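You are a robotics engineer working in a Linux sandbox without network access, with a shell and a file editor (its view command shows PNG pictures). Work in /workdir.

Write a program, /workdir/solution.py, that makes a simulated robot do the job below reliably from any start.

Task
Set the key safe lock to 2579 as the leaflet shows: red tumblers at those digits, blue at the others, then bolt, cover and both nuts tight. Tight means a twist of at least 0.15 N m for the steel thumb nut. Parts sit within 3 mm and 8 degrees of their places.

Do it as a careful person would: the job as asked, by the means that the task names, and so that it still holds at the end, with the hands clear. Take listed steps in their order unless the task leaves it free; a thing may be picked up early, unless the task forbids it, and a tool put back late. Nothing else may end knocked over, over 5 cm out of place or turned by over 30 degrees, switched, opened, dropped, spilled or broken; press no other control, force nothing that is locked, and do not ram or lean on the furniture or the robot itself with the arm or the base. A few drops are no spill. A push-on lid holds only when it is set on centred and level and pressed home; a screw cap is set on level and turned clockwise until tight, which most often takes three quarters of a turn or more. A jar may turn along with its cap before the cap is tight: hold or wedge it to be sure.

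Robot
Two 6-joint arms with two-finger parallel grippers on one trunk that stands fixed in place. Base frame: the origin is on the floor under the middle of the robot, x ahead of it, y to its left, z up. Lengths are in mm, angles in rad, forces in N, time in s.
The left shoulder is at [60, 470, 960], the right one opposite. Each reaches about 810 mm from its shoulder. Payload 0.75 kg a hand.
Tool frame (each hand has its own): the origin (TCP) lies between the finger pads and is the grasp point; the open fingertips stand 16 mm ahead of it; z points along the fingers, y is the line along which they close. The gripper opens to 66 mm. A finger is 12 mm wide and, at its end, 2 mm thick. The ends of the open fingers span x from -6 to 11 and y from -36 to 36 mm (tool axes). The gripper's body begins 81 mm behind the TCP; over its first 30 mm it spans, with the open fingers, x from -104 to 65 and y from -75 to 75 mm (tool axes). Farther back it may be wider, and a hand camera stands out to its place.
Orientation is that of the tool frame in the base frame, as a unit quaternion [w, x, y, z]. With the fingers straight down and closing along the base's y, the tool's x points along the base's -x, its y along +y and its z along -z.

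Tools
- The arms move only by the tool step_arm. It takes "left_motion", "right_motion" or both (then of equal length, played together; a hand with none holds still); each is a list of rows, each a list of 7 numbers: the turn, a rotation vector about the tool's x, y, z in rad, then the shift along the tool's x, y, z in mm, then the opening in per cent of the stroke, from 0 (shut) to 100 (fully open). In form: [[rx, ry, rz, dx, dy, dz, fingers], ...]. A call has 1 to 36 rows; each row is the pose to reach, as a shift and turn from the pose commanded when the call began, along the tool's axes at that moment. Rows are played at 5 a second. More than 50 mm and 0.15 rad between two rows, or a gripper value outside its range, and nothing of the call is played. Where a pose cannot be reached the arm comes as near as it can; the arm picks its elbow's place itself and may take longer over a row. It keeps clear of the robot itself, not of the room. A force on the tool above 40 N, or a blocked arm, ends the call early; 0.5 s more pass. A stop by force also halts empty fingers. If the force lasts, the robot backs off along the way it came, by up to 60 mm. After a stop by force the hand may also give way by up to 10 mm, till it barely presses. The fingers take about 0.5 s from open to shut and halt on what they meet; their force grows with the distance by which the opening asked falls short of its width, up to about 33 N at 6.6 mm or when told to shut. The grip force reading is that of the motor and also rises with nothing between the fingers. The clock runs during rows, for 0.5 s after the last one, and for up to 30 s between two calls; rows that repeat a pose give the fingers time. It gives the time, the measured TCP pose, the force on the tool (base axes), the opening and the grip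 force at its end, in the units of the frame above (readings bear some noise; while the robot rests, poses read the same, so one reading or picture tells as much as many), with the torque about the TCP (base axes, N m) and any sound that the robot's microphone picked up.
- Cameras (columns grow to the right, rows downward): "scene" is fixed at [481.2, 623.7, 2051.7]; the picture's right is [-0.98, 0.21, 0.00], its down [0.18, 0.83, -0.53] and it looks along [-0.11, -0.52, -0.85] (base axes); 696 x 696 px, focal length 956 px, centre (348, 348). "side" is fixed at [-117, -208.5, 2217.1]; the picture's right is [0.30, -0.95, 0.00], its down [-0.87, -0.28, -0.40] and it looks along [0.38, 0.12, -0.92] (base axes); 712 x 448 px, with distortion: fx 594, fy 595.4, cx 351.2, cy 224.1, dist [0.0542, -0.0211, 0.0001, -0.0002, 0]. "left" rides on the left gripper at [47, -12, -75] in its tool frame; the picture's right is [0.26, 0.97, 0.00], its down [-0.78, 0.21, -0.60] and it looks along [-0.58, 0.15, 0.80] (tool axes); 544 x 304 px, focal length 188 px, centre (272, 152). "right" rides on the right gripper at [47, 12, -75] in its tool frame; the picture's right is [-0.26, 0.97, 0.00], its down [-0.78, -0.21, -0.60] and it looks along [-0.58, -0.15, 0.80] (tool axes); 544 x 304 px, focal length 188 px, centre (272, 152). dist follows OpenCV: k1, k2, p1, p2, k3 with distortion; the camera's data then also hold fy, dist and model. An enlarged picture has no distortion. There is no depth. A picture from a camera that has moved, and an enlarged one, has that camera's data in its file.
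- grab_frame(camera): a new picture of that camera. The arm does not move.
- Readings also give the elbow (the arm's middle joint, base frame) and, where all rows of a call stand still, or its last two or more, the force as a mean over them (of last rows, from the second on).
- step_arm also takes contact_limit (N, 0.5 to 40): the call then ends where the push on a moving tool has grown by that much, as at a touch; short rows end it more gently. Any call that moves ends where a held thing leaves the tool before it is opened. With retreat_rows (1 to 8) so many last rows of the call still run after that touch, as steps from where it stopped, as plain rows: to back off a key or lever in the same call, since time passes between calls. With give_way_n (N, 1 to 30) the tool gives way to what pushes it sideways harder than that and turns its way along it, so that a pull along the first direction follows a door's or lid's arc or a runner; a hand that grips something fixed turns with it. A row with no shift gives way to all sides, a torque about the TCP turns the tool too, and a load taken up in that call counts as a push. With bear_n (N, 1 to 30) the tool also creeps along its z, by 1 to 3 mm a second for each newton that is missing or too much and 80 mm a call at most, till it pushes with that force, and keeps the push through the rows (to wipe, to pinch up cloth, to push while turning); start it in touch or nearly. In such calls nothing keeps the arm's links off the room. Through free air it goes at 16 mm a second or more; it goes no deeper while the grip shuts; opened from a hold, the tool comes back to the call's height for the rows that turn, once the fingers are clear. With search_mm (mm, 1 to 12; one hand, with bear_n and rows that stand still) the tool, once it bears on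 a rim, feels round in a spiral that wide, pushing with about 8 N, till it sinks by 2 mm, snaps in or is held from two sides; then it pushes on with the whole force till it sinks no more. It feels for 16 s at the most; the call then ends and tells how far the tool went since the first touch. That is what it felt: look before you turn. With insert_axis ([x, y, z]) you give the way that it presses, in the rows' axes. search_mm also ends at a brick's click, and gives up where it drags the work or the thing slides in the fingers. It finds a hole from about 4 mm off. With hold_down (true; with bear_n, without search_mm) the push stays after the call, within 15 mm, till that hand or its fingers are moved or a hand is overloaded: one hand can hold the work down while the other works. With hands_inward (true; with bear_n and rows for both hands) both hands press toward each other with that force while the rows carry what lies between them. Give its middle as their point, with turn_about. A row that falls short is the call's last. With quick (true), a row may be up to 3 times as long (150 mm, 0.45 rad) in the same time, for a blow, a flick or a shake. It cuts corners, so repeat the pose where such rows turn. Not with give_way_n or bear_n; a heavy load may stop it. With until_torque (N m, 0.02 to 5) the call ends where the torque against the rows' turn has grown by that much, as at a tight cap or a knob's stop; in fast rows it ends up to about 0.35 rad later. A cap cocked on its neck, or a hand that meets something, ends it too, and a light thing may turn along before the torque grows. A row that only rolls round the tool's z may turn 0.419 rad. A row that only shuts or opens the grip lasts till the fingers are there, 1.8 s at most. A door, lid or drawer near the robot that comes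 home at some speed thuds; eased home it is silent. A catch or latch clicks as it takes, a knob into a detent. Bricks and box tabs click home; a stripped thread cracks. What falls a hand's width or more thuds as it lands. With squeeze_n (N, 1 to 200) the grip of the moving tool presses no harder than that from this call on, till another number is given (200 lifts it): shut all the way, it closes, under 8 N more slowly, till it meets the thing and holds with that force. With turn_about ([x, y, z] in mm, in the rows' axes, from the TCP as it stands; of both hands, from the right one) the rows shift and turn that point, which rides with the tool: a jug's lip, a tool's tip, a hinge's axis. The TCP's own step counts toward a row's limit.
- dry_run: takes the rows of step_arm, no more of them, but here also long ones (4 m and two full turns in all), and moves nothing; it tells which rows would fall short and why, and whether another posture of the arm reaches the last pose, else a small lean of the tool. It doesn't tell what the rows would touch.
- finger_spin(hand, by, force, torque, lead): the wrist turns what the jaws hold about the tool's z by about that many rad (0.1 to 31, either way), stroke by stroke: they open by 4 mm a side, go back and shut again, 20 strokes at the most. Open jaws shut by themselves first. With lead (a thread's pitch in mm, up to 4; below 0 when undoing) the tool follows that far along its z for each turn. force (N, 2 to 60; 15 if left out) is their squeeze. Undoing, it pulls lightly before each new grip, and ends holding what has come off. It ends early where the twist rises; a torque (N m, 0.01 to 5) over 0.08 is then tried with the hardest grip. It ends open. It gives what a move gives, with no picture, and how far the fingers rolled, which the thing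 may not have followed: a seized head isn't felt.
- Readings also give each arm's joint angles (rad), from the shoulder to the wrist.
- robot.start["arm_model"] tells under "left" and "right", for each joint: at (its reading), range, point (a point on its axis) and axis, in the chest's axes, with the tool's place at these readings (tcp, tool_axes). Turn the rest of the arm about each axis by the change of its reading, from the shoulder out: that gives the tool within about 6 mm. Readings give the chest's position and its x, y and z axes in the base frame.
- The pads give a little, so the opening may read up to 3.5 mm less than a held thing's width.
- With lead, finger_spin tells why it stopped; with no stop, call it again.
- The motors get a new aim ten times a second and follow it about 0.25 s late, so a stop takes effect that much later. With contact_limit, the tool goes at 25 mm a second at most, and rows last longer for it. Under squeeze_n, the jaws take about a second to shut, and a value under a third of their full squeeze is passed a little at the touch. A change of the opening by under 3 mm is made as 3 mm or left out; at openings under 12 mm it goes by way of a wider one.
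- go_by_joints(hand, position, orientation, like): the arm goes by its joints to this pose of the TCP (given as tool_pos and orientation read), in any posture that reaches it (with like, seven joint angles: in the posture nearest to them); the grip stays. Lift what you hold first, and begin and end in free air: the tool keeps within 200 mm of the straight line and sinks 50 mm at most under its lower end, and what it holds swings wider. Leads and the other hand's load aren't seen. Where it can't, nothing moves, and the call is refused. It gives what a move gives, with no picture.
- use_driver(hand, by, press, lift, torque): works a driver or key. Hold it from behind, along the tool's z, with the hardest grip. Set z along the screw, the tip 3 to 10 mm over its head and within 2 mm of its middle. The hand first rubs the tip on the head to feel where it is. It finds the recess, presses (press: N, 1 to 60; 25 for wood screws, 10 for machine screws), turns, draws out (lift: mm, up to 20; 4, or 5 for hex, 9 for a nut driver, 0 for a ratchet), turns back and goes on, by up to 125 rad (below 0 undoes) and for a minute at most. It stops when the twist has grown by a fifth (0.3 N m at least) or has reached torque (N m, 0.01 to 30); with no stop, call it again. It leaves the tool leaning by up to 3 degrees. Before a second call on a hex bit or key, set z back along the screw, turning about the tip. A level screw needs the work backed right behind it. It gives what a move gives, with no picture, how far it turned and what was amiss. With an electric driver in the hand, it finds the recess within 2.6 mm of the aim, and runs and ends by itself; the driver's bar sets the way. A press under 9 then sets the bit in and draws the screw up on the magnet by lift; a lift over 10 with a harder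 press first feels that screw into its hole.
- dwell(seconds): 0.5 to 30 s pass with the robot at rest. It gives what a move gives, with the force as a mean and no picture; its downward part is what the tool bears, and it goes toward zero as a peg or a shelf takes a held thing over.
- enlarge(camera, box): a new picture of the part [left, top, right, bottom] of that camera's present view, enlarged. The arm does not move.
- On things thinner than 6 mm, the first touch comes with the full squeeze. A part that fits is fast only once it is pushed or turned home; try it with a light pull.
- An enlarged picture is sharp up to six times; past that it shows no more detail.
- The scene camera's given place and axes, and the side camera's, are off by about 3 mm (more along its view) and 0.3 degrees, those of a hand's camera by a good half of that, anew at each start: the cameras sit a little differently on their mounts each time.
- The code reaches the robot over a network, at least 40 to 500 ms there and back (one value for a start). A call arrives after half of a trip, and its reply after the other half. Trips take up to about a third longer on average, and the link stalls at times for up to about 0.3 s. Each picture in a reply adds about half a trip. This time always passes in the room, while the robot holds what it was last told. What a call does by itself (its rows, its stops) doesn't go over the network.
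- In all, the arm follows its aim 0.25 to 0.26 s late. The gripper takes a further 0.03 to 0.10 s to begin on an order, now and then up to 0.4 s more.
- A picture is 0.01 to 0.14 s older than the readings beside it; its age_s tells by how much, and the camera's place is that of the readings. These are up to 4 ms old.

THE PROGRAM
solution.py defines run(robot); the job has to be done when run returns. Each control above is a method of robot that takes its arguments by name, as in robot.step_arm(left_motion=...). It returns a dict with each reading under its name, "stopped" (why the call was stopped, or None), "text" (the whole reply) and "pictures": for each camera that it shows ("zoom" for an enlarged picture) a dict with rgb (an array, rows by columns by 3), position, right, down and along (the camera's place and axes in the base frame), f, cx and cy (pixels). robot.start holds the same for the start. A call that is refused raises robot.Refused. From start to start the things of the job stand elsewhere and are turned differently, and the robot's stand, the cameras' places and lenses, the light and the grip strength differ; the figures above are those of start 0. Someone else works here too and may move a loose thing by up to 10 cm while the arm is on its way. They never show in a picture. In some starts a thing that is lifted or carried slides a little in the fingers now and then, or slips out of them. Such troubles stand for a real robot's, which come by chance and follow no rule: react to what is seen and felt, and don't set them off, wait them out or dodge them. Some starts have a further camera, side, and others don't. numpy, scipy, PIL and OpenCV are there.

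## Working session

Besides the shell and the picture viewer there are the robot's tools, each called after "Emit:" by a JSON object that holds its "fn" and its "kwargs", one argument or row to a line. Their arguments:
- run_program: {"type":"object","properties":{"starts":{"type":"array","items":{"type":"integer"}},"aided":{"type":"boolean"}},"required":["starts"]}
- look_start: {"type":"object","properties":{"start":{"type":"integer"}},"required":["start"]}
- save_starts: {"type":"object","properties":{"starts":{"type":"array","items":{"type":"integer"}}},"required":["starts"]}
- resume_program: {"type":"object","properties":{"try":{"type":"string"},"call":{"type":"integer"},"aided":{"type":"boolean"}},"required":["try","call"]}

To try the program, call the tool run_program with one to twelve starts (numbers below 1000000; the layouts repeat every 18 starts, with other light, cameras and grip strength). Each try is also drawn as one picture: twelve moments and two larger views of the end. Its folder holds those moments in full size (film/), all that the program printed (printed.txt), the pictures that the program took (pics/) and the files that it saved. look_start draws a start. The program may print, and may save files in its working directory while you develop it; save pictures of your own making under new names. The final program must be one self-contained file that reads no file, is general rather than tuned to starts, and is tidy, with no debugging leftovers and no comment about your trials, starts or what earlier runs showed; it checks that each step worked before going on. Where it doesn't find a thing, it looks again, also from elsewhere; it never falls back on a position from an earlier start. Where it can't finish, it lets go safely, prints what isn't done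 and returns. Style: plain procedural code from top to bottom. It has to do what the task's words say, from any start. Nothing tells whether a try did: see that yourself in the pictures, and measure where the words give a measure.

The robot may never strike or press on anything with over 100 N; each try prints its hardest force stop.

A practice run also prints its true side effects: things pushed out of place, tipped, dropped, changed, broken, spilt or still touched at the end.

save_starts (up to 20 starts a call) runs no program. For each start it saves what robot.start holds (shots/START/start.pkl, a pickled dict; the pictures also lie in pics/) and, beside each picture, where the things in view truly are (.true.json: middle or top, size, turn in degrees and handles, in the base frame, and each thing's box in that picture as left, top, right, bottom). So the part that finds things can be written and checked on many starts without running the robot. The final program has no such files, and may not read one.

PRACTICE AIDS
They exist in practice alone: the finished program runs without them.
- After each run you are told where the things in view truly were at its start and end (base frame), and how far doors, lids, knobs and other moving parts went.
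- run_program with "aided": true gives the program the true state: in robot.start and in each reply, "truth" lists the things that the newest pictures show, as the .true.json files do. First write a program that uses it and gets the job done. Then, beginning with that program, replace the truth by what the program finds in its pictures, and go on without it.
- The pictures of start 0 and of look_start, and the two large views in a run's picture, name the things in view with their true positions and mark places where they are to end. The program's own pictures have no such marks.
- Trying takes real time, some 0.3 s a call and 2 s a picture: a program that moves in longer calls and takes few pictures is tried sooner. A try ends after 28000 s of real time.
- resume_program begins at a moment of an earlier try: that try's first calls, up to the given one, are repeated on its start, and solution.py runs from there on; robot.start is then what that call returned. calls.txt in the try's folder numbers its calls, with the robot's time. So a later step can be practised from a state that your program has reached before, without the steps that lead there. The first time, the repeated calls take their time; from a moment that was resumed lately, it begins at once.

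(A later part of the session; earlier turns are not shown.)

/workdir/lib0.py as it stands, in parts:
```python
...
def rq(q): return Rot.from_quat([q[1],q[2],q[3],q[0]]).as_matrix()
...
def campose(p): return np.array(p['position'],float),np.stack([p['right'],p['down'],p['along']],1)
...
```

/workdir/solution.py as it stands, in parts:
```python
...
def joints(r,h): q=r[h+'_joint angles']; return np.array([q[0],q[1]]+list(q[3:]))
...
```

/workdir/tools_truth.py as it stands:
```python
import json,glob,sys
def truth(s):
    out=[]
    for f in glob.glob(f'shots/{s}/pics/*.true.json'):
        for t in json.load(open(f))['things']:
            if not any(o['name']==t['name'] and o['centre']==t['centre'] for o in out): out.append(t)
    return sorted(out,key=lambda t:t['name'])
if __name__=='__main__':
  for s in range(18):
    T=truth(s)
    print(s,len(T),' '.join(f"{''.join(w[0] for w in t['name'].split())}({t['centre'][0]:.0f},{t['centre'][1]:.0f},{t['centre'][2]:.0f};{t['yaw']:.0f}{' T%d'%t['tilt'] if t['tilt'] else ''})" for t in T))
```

View /workdir/v/a.png

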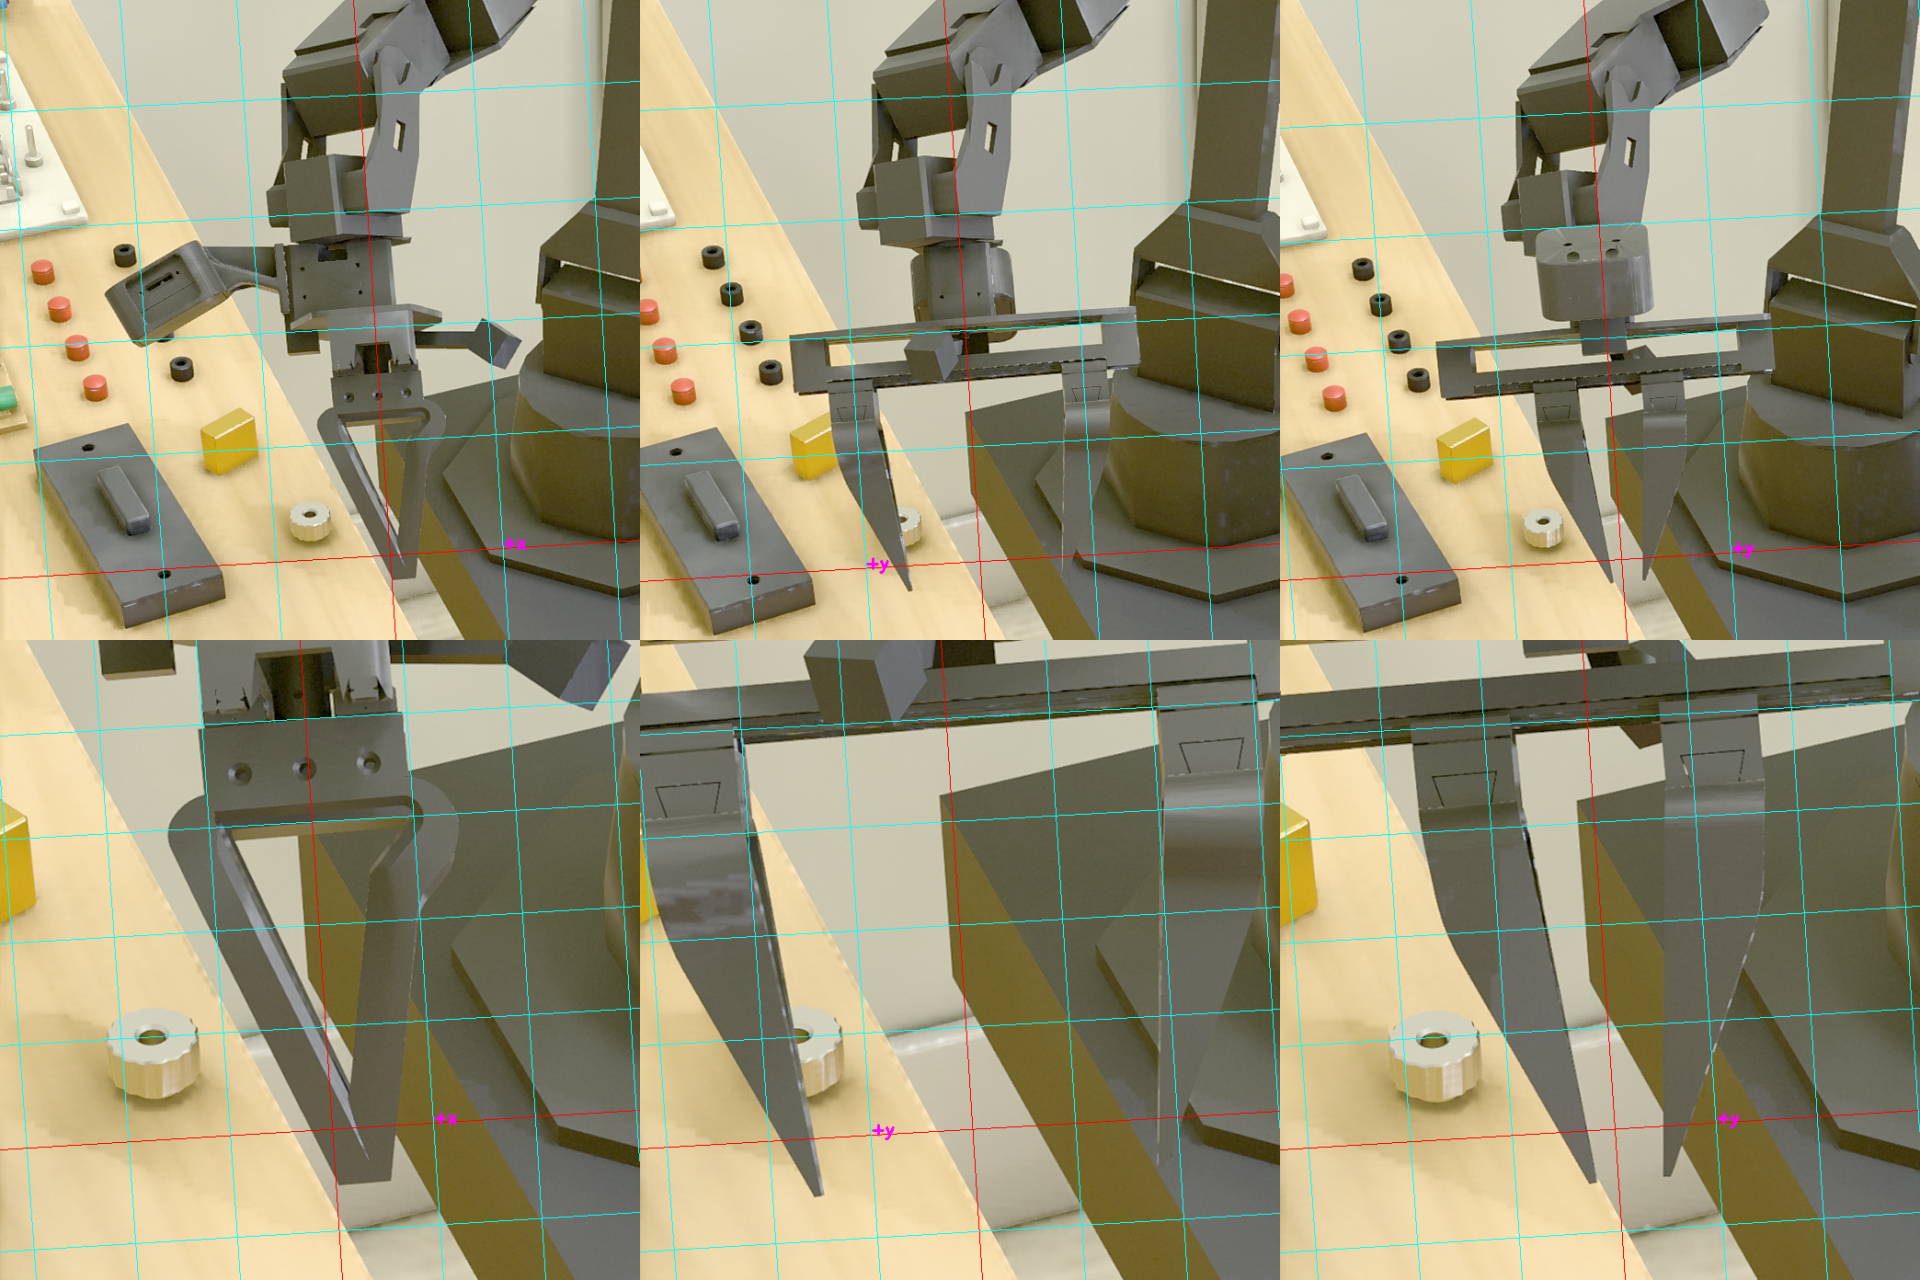

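Emit:
{"fn": "save_starts", "kwargs": {
  "starts": [18,19,22,23,26,36,44]
}}

```text
shots/18: start.pkl, pics/000_scene.true.json, pics/000_right.true.json, pics/000_left.true.json, pics/000_side.true.json
shots/19: start.pkl, pics/000_scene.true.json, pics/000_right.true.json, pics/000_left.true.json, pics/000_side.true.json
shots/22: start.pkl, pics/000_scene.true.json, pics/000_right.true.json, pics/000_left.true.json, pics/000_side.true.json
shots/23: start.pkl, pics/000_scene.true.json, pics/000_right.true.json, pics/000_left.true.json, pics/000_side.true.json
shots/26: start.pkl, pics/000_scene.true.json, pics/000_right.true.json, pics/000_left.true.json, pics/000_side.true.json
shots/36: start.pkl, pics/000_scene.true.json, pics/000_right.true.json, pics/000_left.true.json, pics/000_side.true.json
shots/44: start.pkl, pics/000_scene.true.json, pics/000_right.true.json, pics/000_left.true.json, pics/000_side.true.json
```

```bash
cd /workdir; df -h . | tail -1; python3 - <<'E'
from tools_truth import truth
import pickle,numpy as np
from lib0 import *
for s in (0,18,36,4,22,8,26,44):
    T=truth(s); d=pickle.load(open(f'shots/{s}/start.pkl','rb'))
    print(s,list(d['pictures']),d['pictures']['scene']['position'],' '.join(f"{''.join(w[0] for w in t['name'].split())}({t['centre'][0]:.0f},{t['centre'][1]:.0f};{t['yaw']:.0f}{' T%d'%t['tilt'] if t['tilt'] else ''})" for t in T[:9]))
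np.set_printoptions(suppress=True,precision=4)
for h in('left','right'):
    A=[];B=[]
    for s in range(18):
        d=pickle.load(open(f'shots/{s}/start.pkl','rb')); p=d['pictures'][h]; R=rq(d[h+'_orientation']); c,Rc=campose(p)
        A.append(R.T@(c-d[h+'_tool_pos'])); B.append(R.T@Rc)
    print(h,np.mean(A,0),np.std(A,0),np.mean(B,0).T.tolist(),np.std(B,0).max(),p['f'])
E
```

```text
/dev/vda        252G  1.6G   80G   2% /
0 ['scene', 'right', 'left', 'side'] [ 481.2  623.7 2051.7] blc(499,-355;-173) bt(346,-40;130) bt(347,-10;3) bt(395,191;-167) bt(489,54;137) bt(389,46;-90) bt(493,111;87) blb(352,-342;6) ksd(423,-146;-90)
18 ['scene', 'right', 'left', 'side'] [ 420.8  945.9 1687. ] blc(499,-355;-173) bt(346,-40;130) bt(347,-10;3) bt(395,191;-167) bt(489,54;137) bt(389,46;-90) bt(493,111;87) blb(352,-342;6) ksd(423,-146;-90)
36 ['scene', 'right', 'left', 'side'] [ 546.4  446.4 1723.6] blc(499,-355;-173) bt(346,-40;130) bt(347,-10;3) bt(395,191;-167) bt(489,54;137) bt(389,46;-90) bt(493,111;87) blb(352,-342;6) ksd(423,-146;-90)
4 ['scene', 'right', 'left', 'side'] [ 509.8 -678.2 1650.4] blc(459,-289;-91) bt(486,122;-111) bt(329,39;3) bt(336,237;-57) bt(544,275;-38) bt(381,90;85) bt(472,151;141) blb(331,-203;-25) ksd(423,-46;-90)
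22 ['scene', 'right', 'left', 'side'] [ 550.6 -792.7 1634.1] blc(459,-289;-91) bt(486,122;-111) bt(329,39;3) bt(336,237;-57) bt(544,275;-38) bt(381,90;85) bt(472,151;141) blb(331,-203;-25) rt(467,254;24 T90)
8 ['scene', 'right', 'left', 'side'] [-129.7 -505.4 1788.2] blc(398,-235;-108) bt(449,290;141) bt(282,207;-21) bt(279,302;-92) bt(425,251;-54) bt(339,196;-90) bt(387,230;-90) blb(308,-327;158) rt(506,352;-53)
26 ['scene', 'right', 'left', 'side'] [ -13.1 -564.3 1803.1] blc(398,-235;-108) bt(449,290;141) bt(282,207;-21) bt(279,302;-92) bt(425,251;-54) bt(339,196;-90) bt(387,230;-90) blb(308,-327;158) rt(506,352;-53)
44 ['scene', 'right', 'left', 'side'] [-103.5 -422.8 1850.4] blc(398,-235;-108) bt(449,290;141) bt(282,207;-21) bt(279,302;-92) bt(425,251;-54) bt(339,196;-90) bt(387,230;-90) blb(308,-327;158) dk(418,450;-70)
left [ 47.0839 -12.2197 -75.0231] [0.4749 0.3715 0.1563] [[0.2556905009062093, 0.9667640402017112, -0.0002287062909777088], [-0.7756175828628248, 0.20497860569570717, -0.5970041532542166], [-0.5771225093498112, 0.15280849641887337, 0.8022310416585033]] 0.0010906232008355903 187.6
right [ 47.323   12.262  -75.0183] [0.5077 0.343  0.1465] [[-0.256313044154427, 0.9666067552868906, 0.00015336470304733293], [-0.7755094056753894, -0.20554504028330142, -0.5969019482942235], [-0.5769368150737543, -0.153144971723171, 0.8023096329652806]] 0.001133462704965222 187.6
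```

```bash
cd /workdir; mkdir -p src; cat > src/10_geometry.py <<'E'
"""Set the key safe lock to 2579: red tumblers, blue tumblers, bolt, cover, two nuts.

Lengths are in mm and angles in rad. A pose is a 4 x 4 matrix. A body is a pose and half sizes.
"""
from itertools import product
from types import SimpleNamespace

import cv2
import numpy as np
from scipy.optimize import least_squares
from scipy.spatial.transform import Rotation

X, Y, Z = np.eye(3)
CORNERS = np.array(list(product((-1.0, 1.0), repeat=3)))

BENCH = 905.0                                   # height of the bench top
DOOR_TOP = BENCH + 26
STROKE = 66.0                                   # widest opening of the fingers
TIP = np.array([5.0, 0.0, 15.5])                # middle of the fingers' ends, tool frame
SIDE = {"left": -1, "right": 1}
JOINT_LOW = np.array([-3.0, -1.75, 0.45, -3.0, -1.8, -3.0])
JOINT_HIGH = np.array([3.0, 1.18, 3.0, 3.0, 2.15, 3.0])
UPPER_ARM, BEND, FOREARM, HAND = np.hypot(300, 60), np.arctan2(60, 300), 300.0, 200.0

cell = SimpleNamespace()                        # the robot and all that is known of the bench


# ---------------------------------------------------------------- poses

def turn(vector):
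    return cv2.Rodrigues(np.array(vector, float))[0]


def turn_vector(rotation):
    return Rotation.from_matrix(rotation).as_rotvec()


def pose(position=(0, 0, 0), rotation=np.eye(3)):
    result = np.eye(4)
    result[:3, :3], result[:3, 3] = rotation, position
    return result


def inverse(frame):
    return pose(-frame[:3, :3].T @ frame[:3, 3], frame[:3, :3].T)


def mapped(frame, points):
    return np.asarray(points, float) @ frame[:3, :3].T + frame[:3, 3]


def shifted(frame, shift):
    return pose(shift) @ frame


def nudged(frame, change):
    """The pose after a shift and a turn along its own axes."""
    return frame @ pose(change[:3], turn(change[3:]))


def change_between(first, second):
    relative = inverse(first) @ second
    return np.r_[relative[:3, 3], turn_vector(relative[:3, :3])]


def unit(vectors):
    return vectors / (np.linalg.norm(vectors, axis=-1, keepdims=True) + 1e-12)


def distance_to_body(body, points):
    """Distance of points from a box, negative inside."""
    frame, half = body
    beyond = np.abs((points - frame[:3, 3]) @ frame[:3, :3]) - half
    return np.linalg.norm(np.maximum(beyond, 0), axis=-1) + np.minimum(beyond.max(-1), 0)


# ---------------------------------------------------------------- the arms' geometry

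def shoulder(hand):
    return np.array([60.0, -470.0 * SIDE[hand], 960.0])


def tool_as_read(hand, joints):
    side = SIDE[hand]
    waist = turn(Z * side * joints[0])
    forearm = waist @ turn(Y * (joints[1] + joints[2]))
    tool = forearm @ turn(Z * side * joints[3]) @ turn(Y * joints[4]) @ turn(Z * side * joints[5])
    elbow = shoulder(hand) + waist @ turn(Y * joints[1]) @ [60.0, 0.0, 300.0]
    return pose(elbow + FOREARM * forearm[:, 2] + HAND * tool[:, 2], tool)


def joints_as_read(hand, tool):
    """Joint angles for a tool pose; beyond reach, the elbow's angle is below its range."""
    wrist = tool[:3, 3] - HAND * tool[:3, 2] - shoulder(hand)
    cosine = min(1.0, (wrist @ wrist - UPPER_ARM ** 2 - FOREARM ** 2) / (2 * UPPER_ARM * FOREARM))
    elbow, waist = np.arccos(cosine), np.arctan2(wrist[1], wrist[0])
    lean = (np.arctan2(np.hypot(*wrist[:2]), wrist[2])
            - np.arctan2(FOREARM * np.sin(elbow), UPPER_ARM + FOREARM * cosine))
    rest = (turn(Z * waist) @ turn(Y * (lean + elbow))).T @ tool[:3, :3]
    side = SIDE[hand]
    return np.array([side * waist, lean - BEND, elbow + BEND, side * np.arctan2(rest[1, 2], rest[0, 2]),
                     np.arccos(np.clip(rest[2, 2], -1, 1)), side * np.arctan2(rest[2, 1], -rest[2, 0])])


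def joint_errors(joints, errors):
    """True minus read angles: an offset for each joint, and sag that grows with gravity's lever."""
    upper, fore = np.sin(joints[1] + BEND), np.sin(joints[1] + joints[2])
    tilt = np.sin(joints[1] + joints[2] + joints[4])
    levers = [0, upper + 0.7 * fore, fore + 0.2 * tilt, np.sin(joints[3]), tilt, 0]
    return errors[:6] + errors[6:12] * levers


def true_tool(hand, joints, errors=None):
    errors = cell.arms[hand].errors if errors is None else errors
    return shifted(tool_as_read(hand, joints + joint_errors(joints, errors)), errors[12:15])


def joints_for(hand, tool):
    """The readings at which the tool truly has this pose."""
    errors = cell.arms[hand].errors
    angles = joints_as_read(hand, shifted(tool, -errors[12:15]))
    return angles - joint_errors(angles - joint_errors(angles, errors), errors)


def slack(joints):
    """How far the joints are from the nearest end of their ranges."""
    return min((joints - JOINT_LOW).min(), (JOINT_HIGH - joints).min())


def nominal_mount(hand):
    side = SIDE[hand]
    right, along = unit(np.array([-0.256 * side, 0.9667, 0])), unit(np.array([-0.577, -0.153 * side, 0.8023]))
    down = unit(np.cross(along, right))
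    return pose([47.2, 12.24 * side, -75.0], np.column_stack([np.cross(down, along), down, along]))


def camera_mount(hand, errors=None):
    errors = cell.arms[hand].errors if errors is None else errors
    return shifted(nudged(nominal_mount(hand), np.r_[0, 0, 0, errors[18:21]]), errors[15:18])


def finger_section(height):
    """Ranges of x and of y (from the pad outward) that a finger takes up so far above its end."""
    front = 10 + 0.21 * height + 0.35 * np.clip(height - 52, 0, 16)
    return (max(-0.38 * height, -27), front), (0.11 * height, min(1.5 + 0.38 * height, 24))


def hand_points(opening):
    """Points on the hand in the tool frame, and the room that each of them needs."""
    points = []
    for height in (0, 3, 6, 10, 14, 18, 23, 28, 34, 42, 52, 66, 80):
        (back, front), pad = finger_section(height)
        for x, y, sign in product(np.linspace(back, front, 4), pad, (-1, 1)):
            points.append([x, sign * (opening / 2 + y), TIP[2] - height, 0.06 * height])
    points += [[x, y, z, 8] for x, z in ((-18, -80), (18, -80), (-33, -100), (33, -100))
               for y in (-75, -38, 0, 38, 75)]
    points += [[x, y, z, 8] for x, z in ((56, -73), (65, -86)) for y in (-22, 0, 22)]
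    points += [[x, y, z, 8] for x, z in ((-100, -92), (-113, -115), (-72, -137), (-62, -110)) for y in (-24, 24)]
    points += [[x, y, z, 15] for x, y, z in product((-35, 35), (-35, 35), (-150, -200))]
    points = np.array(points)
    return points[:, :3], points[:, 3]


def clearance(tool, points, room, bodies, cap=25.0):
    """The least gap between points that ride on the tool and the bodies, beyond the room they need."""
    where = mapped(tool, points)
    low, high = where.min(0) - cap - 15, where.max(0) + cap + 15
    gap = cap
    for frame, half in bodies:
        extent = np.abs(frame[:3, :3]) @ half
        if np.all(frame[:3, 3] + extent > low) and np.all(frame[:3, 3] - extent < high):
            gap = min(gap, (distance_to_body((frame, half), where) - room).min())
    return gap
E
cat > src/20_motion.py <<'E'


# ---------------------------------------------------------------- moving

DITHER = np.array([9, 0, 16, 14, 16, 14]) * 1e-3
SHOULDER = np.eye(6)[1]


def note_readings(reply):
    for hand, arm in cell.arms.items():
        w, x, y, z = reply[hand + "_orientation"]
        tool = pose(reply[hand + "_tool_pos"], Rotation.from_quat([x, y, z, w]).as_matrix())
        arm.joints = joints_as_read(hand, tool)
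        arm.opening = reply[hand + "_opening"]


def tool_now(hand):
    return true_tool(hand, cell.arms[hand].joints)


def lever(hand, joints):
    """Millimetres by which the tool sinks for a radian at the shoulder."""
    return max(200.0, np.linalg.norm((tool_as_read(hand, joints)[:3, 3] - shoulder(hand))[:2]))


def raised(hand, joints, height):
    return joints - SHOULDER * height / lever(hand, joints)


def play(hand, path, **options):
    """Aim the joints at each row of the path in turn. Returns whether all rows were played."""
    arm = cell.arms[hand]
    for first in range(0, len(path), 20):
        part = path[first:first + 20]
        start = tool_as_read(hand, arm.aim)
        changes = [change_between(start, tool_as_read(hand, joints)) for joints in part]
        rows = [[float(v) for v in (*change[3:], *change[:3], 100 * arm.grip / STROKE)] for change in changes]
        reply = cell.robot.step_arm(**{hand + "_motion": rows}, **options)
        note_readings(reply)
        if reply["stopped"] or any("out of reach" in key for key in reply):
            arm.aim = arm.joints.copy()
            return False
        arm.aim = part[-1].copy()
    return True


def in_steps(hand, waypoints, step=30.0, angle=0.12):
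    """Rows through the waypoints, straight in the joints, none longer than step and angle."""
    path = []
    for first, second in zip(waypoints, waypoints[1:]):
        probes = [tool_as_read(hand, first + (second - first) * share) for share in np.linspace(0, 1, 7)]
        changes = np.array([change_between(a, b) for a, b in zip(probes, probes[1:])])
        count = 6.3 * max(np.linalg.norm(changes[:, :3], axis=1).max() / step,
                          np.linalg.norm(changes[:, 3:], axis=1).max() / angle)
        path += [first + (second - first) * share for share in np.linspace(0, 1, int(count) + 2)[1:]]
    return path


def glide(hand, joints, step=30.0, **options):
    return play(hand, in_steps(hand, [cell.arms[hand].aim, joints], step), **options)


def set_fingers(hand, opening, **options):
    arm = cell.arms[hand]
    arm.grip = opening
    return play(hand, [arm.aim] * 2, **options)
E
cat > exp/collect.py <<'E'
import pickle
LOG=[]
def shoot(cam,box=None,tag=''):
    if box is None: r=cell.robot.grab_frame(camera=cam); p=r['pictures'][cam]
    else: r=cell.robot.enlarge(camera=cam,box=[float(b) for b in box]); p=r['pictures']['zoom']
    a=cell.arms.get(cam)
    q=dict(p); q['rgb']=cv2.imencode('.png',p['rgb'])[1]
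    LOG.append(dict(tag=tag,cam=cam,pic=q,truth=r.get('truth'),joints=a and a.joints.copy(),aim=a and a.aim.copy(),opening=a and a.opening))
    return p
def uv_of(T,f,c,pts):
    d=mapped(inverse(T),pts); return d[:,:2]/np.maximum(d[:,2:],1)*f+c
def zoom_hand(h,pts,margin,tag):
    uv=uv_of(tool_now(h)@camera_mount(h),187.6,[272,152],pts)
    lo=np.clip(uv.min(0)-margin,0,[500,270]); hi=np.clip(uv.max(0)+margin,[40,30],[544,304])
    return shoot(h,[*lo,*hi],tag)
def go(h,q,bodies):
    arm=cell.arms[h]; pts,room=hand_points(66)
    for lift in (0,30,60,100,150):
        W=[arm.aim,q] if lift==0 else [arm.aim,raised(h,arm.aim,lift),raised(h,q,lift),q]
        P=in_steps(h,W)
        if min(clearance(true_tool(h,j),pts,room,bodies) for j in P)>8: break
    else: return False
    play(h,P+[q]*2); return True
def look_pose(h,target,dist,e,bodies,rng,maxtilt=.6,prefer=None):
    pts,room=hand_points(66); e=unit(np.array(e,float))
    for k in range(3000):
        tilt=rng.normal(0,1,2); tilt*=rng.uniform(0,maxtilt+k/3000)/np.linalg.norm(tilt)
        R=turn([*tilt,0])@turn(Z*(rng.uniform(-np.pi,np.pi) if prefer is None else prefer+rng.normal(0,.1+k/1000)))@np.diag([-1.,1,-1])
        T=pose(target-R@(nominal_mount(h)[:3,3]+dist*(1+k/2000)*e),R)
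        q=joints_for(h,T)
        if slack(q)>.05 and (R@e)[2]<-.55 and clearance(T,pts,room,bodies)>20: return q
def run(robot):
    cell.robot=robot
    cell.arms={h:SimpleNamespace(errors=np.zeros(21),grip=STROKE) for h in SIDE}
    note_readings(robot.start)
    for h,a in cell.arms.items(): a.aim=a.joints.copy()
    park={h:joints_as_read(h,pose([270,-500*SIDE[h],1120],np.diag([-1.,1,-1]))) for h in SIDE}
    for h in SIDE: glide(h,park[h])
    p=shoot('scene',tag='scene'); truth=LOG[-1]['truth']
    D=[np.array(t['centre']) for t in truth+robot.start['truth'] if t['name']=='key safe door']
    D=D[0] if D else np.array([373,4,934.]); D[2]=931
    Ts=pose(p['position'],np.column_stack([p['right'],p['down'],p['along']]))
    for dy in (380,190,0,-250):
        uv=uv_of(Ts,p['f'],[p['cx'],p['cy']],D+[20,dy,-12]+CORNERS*[135,120,15]); lo=np.clip(uv.min(0),0,650); hi=np.clip(uv.max(0),46,696)
        shoot('scene',[*lo,*hi],'tile')
    Rl=turn(Y*np.radians(33))
    bodies=[(pose([600,0,900]),np.array([400,1500,55.])),(pose([D[0]+75,D[1]-550,905],Rl)@pose([100,0,160]),np.array([100,800,160.]))]
    rng=np.random.default_rng(int(p['position'][0]*10)%1000+1000)
    for h in SIDE:
        shoot(h,[170,40,374,154],'fingers'); set_fingers(h,24); shoot(h,[215,75,329,139],'fingers'); set_fingers(h,66)
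        for k in range(7):
            q=look_pose(h,D,rng.uniform(150,220),[-.45,-.08*SIDE[h],.9],bodies,rng)
            if q is not None and go(h,q,bodies): zoom_hand(h,D+CORNERS*[44,96,0],10,'door')
        for dy in ((140,330) if h=='left' else (-170,-300)):
            q=look_pose(h,D+[20,dy,-12],270,[-.2,-.05*SIDE[h],.98],bodies,rng,.3,prefer=0)
            if q is not None and go(h,q,bodies):
                shoot(h,tag='survey'); zoom_hand(h,D+[20,dy,-12]+CORNERS*[110,110,0],0,'survey_zoom')
        names=['tumbler']*3 if h=='left' else ['bolt','nut','cover']
        T=sorted(truth,key=lambda t:-t['tilt']+rng.uniform())
        for n in names:
            c=[t for t in T if t['name'].endswith(n)]
            if not c: continue
            t=c[0]; T.remove(t)
            for k in range(2 if t['tilt'] else 1):
                q=look_pose(h,np.array(t['centre']),155 if n!='cover' else 190,[-.35,-.08*SIDE[h],.94],bodies,rng,.5)
                if q is not None and go(h,q,bodies): zoom_hand(h,t['centre']+CORNERS*(12 if n!='cover' else 55),14,'near '+n); LOG[-1]['thing']=t
        go(h,park[h],bodies)
    pickle.dump(LOG,open('log.pkl','wb'))
E
cat src/10_geometry.py src/20_motion.py exp/collect.py > solution.py
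```

```text
(no output)
```

Emit:
{"fn": "run_program", "kwargs": {
  "starts": [22,26],
  "aided": true
}}

```text
start 22: the program ran to its end; ended at 157 s after 88 calls; force stops 0; side effects: none; picture: runs/008_start22/film.png
truly, at the start (base frame, mm): blue tumbler middle [486.0, 122.0, 919.0], turned -111.0 degrees; red tumbler middle [467.0, 254.0, 911.0], turned 24.0 degrees; blue tumbler middle [329.0, 39.0, 919.0], turned 3.0 degrees; blue tumbler middle [336.0, 237.0, 919.0], turned -57.0 degrees; red tumbler middle [485.0, 74.0, 919.0], turned 12.0 degrees; blue tumbler middle [544.0, 275.0, 919.0], turned -38.0 degrees; red tumbler middle [344.0, 135.0, 919.0], turned -90.0 degrees; blue tumbler middle [381.0, 90.0, 919.0], turned 85.0 degrees; red tumbler middle [365.0, 243.0, 919.0], turned -4.0 degrees; blue tumbler middle [472.0, 151.0, 919.0], turned 141.0 degrees; brass latch bolt middle [331.0, -203.0, 919.0], turned -25.0 degrees; black lock cover middle [459.0, -289.0, 920.0], turned -91.0 degrees; steel thumb nut middle [395.0, -178.0, 912.0], turned 19.0 degrees; steel thumb nut middle [366.0, -306.0, 912.0], turned 118.0 degrees; tumbler block middle [413.0, 180.0, 912.0], turned -90.0 degrees; rubber grommet middle [350.0, -478.0, 910.0], turned -90.0 degrees
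truly, at the end (base frame, mm): blue tumbler middle [486.0, 122.0, 919.0], turned -111.0 degrees; red tumbler middle [467.0, 254.0, 911.0], turned 24.0 degrees; blue tumbler middle [329.0, 39.0, 919.0], turned 3.0 degrees; blue tumbler middle [336.0, 237.0, 919.0], turned -57.0 degrees; red tumbler middle [485.0, 74.0, 919.0], turned 12.0 degrees; blue tumbler middle [544.0, 275.0, 919.0], turned -38.0 degrees; red tumbler middle [344.0, 135.0, 919.0], turned -90.0 degrees; blue tumbler middle [381.0, 90.0, 919.0], turned 85.0 degrees; red tumbler middle [365.0, 243.0, 919.0], turned -4.0 degrees; blue tumbler middle [472.0, 151.0, 919.0], turned 141.0 degrees; brass latch bolt middle [331.0, -203.0, 919.0], turned -25.0 degrees; black lock cover middle [459.0, -289.0, 920.0], turned -91.0 degrees; steel thumb nut middle [395.0, -178.0, 912.0], turned 19.0 degrees; steel thumb nut middle [366.0, -306.0, 912.0], turned 118.0 degrees; rubber grommet middle [350.0, -523.0, 910.0], turned -90.0 degrees; rubber grommet middle [350.0, -478.0, 910.0], turned -90.0 degrees
truly, parts that move: guide book drawer slides from 0 (shut) to 275 (open) mm: 0 at the start, 0 to 0 on the way, 0 at the end

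start 26: the program ran to its end; ended at 140 s after 84 calls; force stops 0; side effects: none; picture: runs/008_start26/film.png
truly, at the start (base frame, mm): blue tumbler middle [449.0, 290.0, 919.0], turned 141.0 degrees; red tumbler middle [506.0, 352.0, 919.0], turned -53.0 degrees; blue tumbler middle [282.0, 207.0, 919.0], turned -21.0 degrees; blue tumbler middle [279.0, 302.0, 919.0], turned -92.0 degrees; red tumbler middle [295.0, 247.0, 911.0], turned 99.0 degrees; blue tumbler middle [425.0, 251.0, 919.0], turned -54.0 degrees; red tumbler middle [387.0, 162.0, 925.0], turned -90.0 degrees; blue tumbler middle [339.0, 196.0, 925.0], turned -90.0 degrees; red tumbler middle [293.0, 389.0, 919.0], turned 31.0 degrees; blue tumbler middle [387.0, 230.0, 925.0], turned -90.0 degrees; brass latch bolt middle [308.0, -327.0, 919.0], turned 158.0 degrees; black lock cover middle [398.0, -235.0, 920.0], turned -108.0 degrees; steel thumb nut middle [314.0, -153.0, 912.0], turned -133.0 degrees; steel thumb nut middle [280.0, -206.0, 912.0], turned -65.0 degrees; rubber grommet middle [300.0, -473.0, 910.0], turned -90.0 degrees; rubber grommet middle [300.0, -428.0, 910.0], turned -90.0 degrees
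truly, at the end (base frame, mm): blue tumbler middle [449.0, 290.0, 919.0], turned 141.0 degrees; red tumbler middle [506.0, 352.0, 919.0], turned -53.0 degrees; blue tumbler middle [282.0, 207.0, 919.0], turned -21.0 degrees; blue tumbler middle [279.0, 302.0, 919.0], turned -92.0 degrees; red tumbler middle [295.0, 247.0, 911.0], turned 99.0 degrees; blue tumbler middle [425.0, 251.0, 919.0], turned -54.0 degrees; red tumbler middle [387.0, 162.0, 925.0], turned -90.0 degrees; blue tumbler middle [339.0, 196.0, 925.0], turned -90.0 degrees; red tumbler middle [293.0, 389.0, 919.0], turned 31.0 degrees; blue tumbler middle [387.0, 230.0, 925.0], turned -90.0 degrees; brass latch bolt middle [308.0, -327.0, 919.0], turned 158.0 degrees; black lock cover middle [398.0, -235.0, 920.0], turned -108.0 degrees; steel thumb nut middle [314.0, -153.0, 912.0], turned -133.0 degrees; steel thumb nut middle [280.0, -206.0, 912.0], turned -65.0 degrees; rubber grommet middle [300.0, -518.0, 910.0], turned -90.0 degrees; rubber grommet middle [300.0, -473.0, 910.0], turned -90.0 degrees
```

```bash
cd /workdir; ls -d runs/* | tail -2
```

```text
runs/008_start22
runs/008_start26
```

```bash
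cd /workdir; ls; ls runs; cat src/10_geometry.py; cat src/20_motion.py
```

```text
exp
lib0.py
pics
runs
shots
solution.py
src
start0
t1.py
t2.py
t3.py
tools_montage.py
tools_reach.py
tools_truth.py
tools_view.py
v
002_start8
003_start3
004_start0
005_start1
006_start1
008_start22
008_start26
"""Set the key safe lock to 2579: red tumblers, blue tumblers, bolt, cover, two nuts.

Lengths are in mm and angles in rad. A pose is a 4 x 4 matrix. A body is a pose and half sizes.
"""
from itertools import product
from types import SimpleNamespace

import cv2
import numpy as np
from scipy.optimize import least_squares
from scipy.spatial.transform import Rotation

X, Y, Z = np.eye(3)
CORNERS = np.array(list(product((-1.0, 1.0), repeat=3)))

BENCH = 905.0                                   # height of the bench top
DOOR_TOP = BENCH + 26
STROKE = 66.0                                   # widest opening of the fingers
TIP = np.array([5.0, 0.0, 15.5])                # middle of the fingers' ends, tool frame
SIDE = {"left": -1, "right": 1}
JOINT_LOW = np.array([-3.0, -1.75, 0.45, -3.0, -1.8, -3.0])
JOINT_HIGH = np.array([3.0, 1.18, 3.0, 3.0, 2.15, 3.0])
UPPER_ARM, BEND, FOREARM, HAND = np.hypot(300, 60), np.arctan2(60, 300), 300.0, 200.0

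cell = SimpleNamespace()                        # the robot and all that is known of the bench


# ---------------------------------------------------------------- poses

def turn(vector):
    return cv2.Rodrigues(np.array(vector, float))[0]


def turn_vector(rotation):
    return Rotation.from_matrix(rotation).as_rotvec()


def pose(position=(0, 0, 0), rotation=np.eye(3)):
    result = np.eye(4)
    result[:3, :3], result[:3, 3] = rotation, position
    return result


def inverse(frame):
    return pose(-frame[:3, :3].T @ frame[:3, 3], frame[:3, :3].T)


def mapped(frame, points):
    return np.asarray(points, float) @ frame[:3, :3].T + frame[:3, 3]


def shifted(frame, shift):
    return pose(shift) @ frame


def nudged(frame, change):
    """The pose after a shift and a turn along its own axes."""
    return frame @ pose(change[:3], turn(change[3:]))


def change_between(first, second):
    relative = inverse(first) @ second
    return np.r_[relative[:3, 3], turn_vector(relative[:3, :3])]


def unit(vectors):
    return vectors / (np.linalg.norm(vectors, axis=-1, keepdims=True) + 1e-12)


def distance_to_body(body, points):
    """Distance of points from a box, negative inside."""
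    frame, half = body
    beyond = np.abs((points - frame[:3, 3]) @ frame[:3, :3]) - half
    return np.linalg.norm(np.maximum(beyond, 0), axis=-1) + np.minimum(beyond.max(-1), 0)


# ---------------------------------------------------------------- the arms' geometry

def shoulder(hand):
    return np.array([60.0, -470.0 * SIDE[hand], 960.0])


def tool_as_read(hand, joints):
    side = SIDE[hand]
    waist = turn(Z * side * joints[0])
    forearm = waist @ turn(Y * (joints[1] + joints[2]))
    tool = forearm @ turn(Z * side * joints[3]) @ turn(Y * joints[4]) @ turn(Z * side * joints[5])
    elbow = shoulder(hand) + waist @ turn(Y * joints[1]) @ [60.0, 0.0, 300.0]
    return pose(elbow + FOREARM * forearm[:, 2] + HAND * tool[:, 2], tool)


def joints_as_read(hand, tool):
    """Joint angles for a tool pose; beyond reach, the elbow's angle is below its range."""
    wrist = tool[:3, 3] - HAND * tool[:3, 2] - shoulder(hand)
    cosine = min(1.0, (wrist @ wrist - UPPER_ARM ** 2 - FOREARM ** 2) / (2 * UPPER_ARM * FOREARM))
    elbow, waist = np.arccos(cosine), np.arctan2(wrist[1], wrist[0])
    lean = (np.arctan2(np.hypot(*wrist[:2]), wrist[2])
            - np.arctan2(FOREARM * np.sin(elbow), UPPER_ARM + FOREARM * cosine))
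    rest = (turn(Z * waist) @ turn(Y * (lean + elbow))).T @ tool[:3, :3]
    side = SIDE[hand]
    return np.array([side * waist, lean - BEND, elbow + BEND, side * np.arctan2(rest[1, 2], rest[0, 2]),
                     np.arccos(np.clip(rest[2, 2], -1, 1)), side * np.arctan2(rest[2, 1], -rest[2, 0])])


def joint_errors(joints, errors):
    """True minus read angles: an offset for each joint, and sag that grows with gravity's lever."""
    upper, fore = np.sin(joints[1] + BEND), np.sin(joints[1] + joints[2])
    tilt = np.sin(joints[1] + joints[2] + joints[4])
    levers = [0, upper + 0.7 * fore, fore + 0.2 * tilt, np.sin(joints[3]), tilt, 0]
    return errors[:6] + errors[6:12] * levers


def true_tool(hand, joints, errors=None):
    errors = cell.arms[hand].errors if errors is None else errors
    return shifted(tool_as_read(hand, joints + joint_errors(joints, errors)), errors[12:15])


def joints_for(hand, tool):
    """The readings at which the tool truly has this pose."""
    errors = cell.arms[hand].errors
    angles = joints_as_read(hand, shifted(tool, -errors[12:15]))
    return angles - joint_errors(angles - joint_errors(angles, errors), errors)


def slack(joints):
    """How far the joints are from the nearest end of their ranges."""
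    return min((joints - JOINT_LOW).min(), (JOINT_HIGH - joints).min())


def nominal_mount(hand):
    side = SIDE[hand]
    right, along = unit(np.array([-0.256 * side, 0.9667, 0])), unit(np.array([-0.577, -0.153 * side, 0.8023]))
    down = unit(np.cross(along, right))
    return pose([47.2, 12.24 * side, -75.0], np.column_stack([np.cross(down, along), down, along]))


def camera_mount(hand, errors=None):
    errors = cell.arms[hand].errors if errors is None else errors
    return shifted(nudged(nominal_mount(hand), np.r_[0, 0, 0, errors[18:21]]), errors[15:18])


def finger_section(height):
    """Ranges of x and of y (from the pad outward) that a finger takes up so far above its end."""
    front = 10 + 0.21 * height + 0.35 * np.clip(height - 52, 0, 16)
    return (max(-0.38 * height, -27), front), (0.11 * height, min(1.5 + 0.38 * height, 24))


def hand_points(opening):
    """Points on the hand in the tool frame, and the room that each of them needs."""
    points = []
    for height in (0, 3, 6, 10, 14, 18, 23, 28, 34, 42, 52, 66, 80):
        (back, front), pad = finger_section(height)
        for x, y, sign in product(np.linspace(back, front, 4), pad, (-1, 1)):
            points.append([x, sign * (opening / 2 + y), TIP[2] - height, 0.06 * height])
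    points += [[x, y, z, 8] for x, z in ((-18, -80), (18, -80), (-33, -100), (33, -100))
               for y in (-75, -38, 0, 38, 75)]
    points += [[x, y, z, 8] for x, z in ((56, -73), (65, -86)) for y in (-22, 0, 22)]
    points += [[x, y, z, 8] for x, z in ((-100, -92), (-113, -115), (-72, -137), (-62, -110)) for y in (-24, 24)]
    points += [[x, y, z, 15] for x, y, z in product((-35, 35), (-35, 35), (-150, -200))]
    points = np.array(points)
    return points[:, :3], points[:, 3]


def clearance(tool, points, room, bodies, cap=25.0):
    """The least gap between points that ride on the tool and the bodies, beyond the room they need."""
    where = mapped(tool, points)
    low, high = where.min(0) - cap - 15, where.max(0) + cap + 15
    gap = cap
    for frame, half in bodies:
        extent = np.abs(frame[:3, :3]) @ half
        if np.all(frame[:3, 3] + extent > low) and np.all(frame[:3, 3] - extent < high):
            gap = min(gap, (distance_to_body((frame, half), where) - room).min())
    return gap


# ---------------------------------------------------------------- moving

DITHER = np.array([9, 0, 16, 14, 16, 14]) * 1e-3
SHOULDER = np.eye(6)[1]


def note_readings(reply):
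    for hand, arm in cell.arms.items():
        w, x, y, z = reply[hand + "_orientation"]
        tool = pose(reply[hand + "_tool_pos"], Rotation.from_quat([x, y, z, w]).as_matrix())
        arm.joints = joints_as_read(hand, tool)
        arm.opening = reply[hand + "_opening"]


def tool_now(hand):
    return true_tool(hand, cell.arms[hand].joints)


def lever(hand, joints):
    """Millimetres by which the tool sinks for a radian at the shoulder."""
    return max(200.0, np.linalg.norm((tool_as_read(hand, joints)[:3, 3] - shoulder(hand))[:2]))


def raised(hand, joints, height):
    return joints - SHOULDER * height / lever(hand, joints)


def play(hand, path, **options):
    """Aim the joints at each row of the path in turn. Returns whether all rows were played."""
    arm = cell.arms[hand]
    for first in range(0, len(path), 20):
        part = path[first:first + 20]
        start = tool_as_read(hand, arm.aim)
        changes = [change_between(start, tool_as_read(hand, joints)) for joints in part]
        rows = [[float(v) for v in (*change[3:], *change[:3], 100 * arm.grip / STROKE)] for change in changes]
        reply = cell.robot.step_arm(**{hand + "_motion": rows}, **options)
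        note_readings(reply)
        if reply["stopped"] or any("out of reach" in key for key in reply):
            arm.aim = arm.joints.copy()
            return False
        arm.aim = part[-1].copy()
    return True


def in_steps(hand, waypoints, step=30.0, angle=0.12):
    """Rows through the waypoints, straight in the joints, none longer than step and angle."""
    path = []
    for first, second in zip(waypoints, waypoints[1:]):
        probes = [tool_as_read(hand, first + (second - first) * share) for share in np.linspace(0, 1, 7)]
        changes = np.array([change_between(a, b) for a, b in zip(probes, probes[1:])])
        count = 6.3 * max(np.linalg.norm(changes[:, :3], axis=1).max() / step,
                          np.linalg.norm(changes[:, 3:], axis=1).max() / angle)
        path += [first + (second - first) * share for share in np.linspace(0, 1, int(count) + 2)[1:]]
    return path


def glide(hand, joints, step=30.0, **options):
    return play(hand, in_steps(hand, [cell.arms[hand].aim, joints], step), **options)


def set_fingers(hand, opening, **options):
    arm = cell.arms[hand]
    arm.grip = opening
    return play(hand, [arm.aim] * 2, **options)
```

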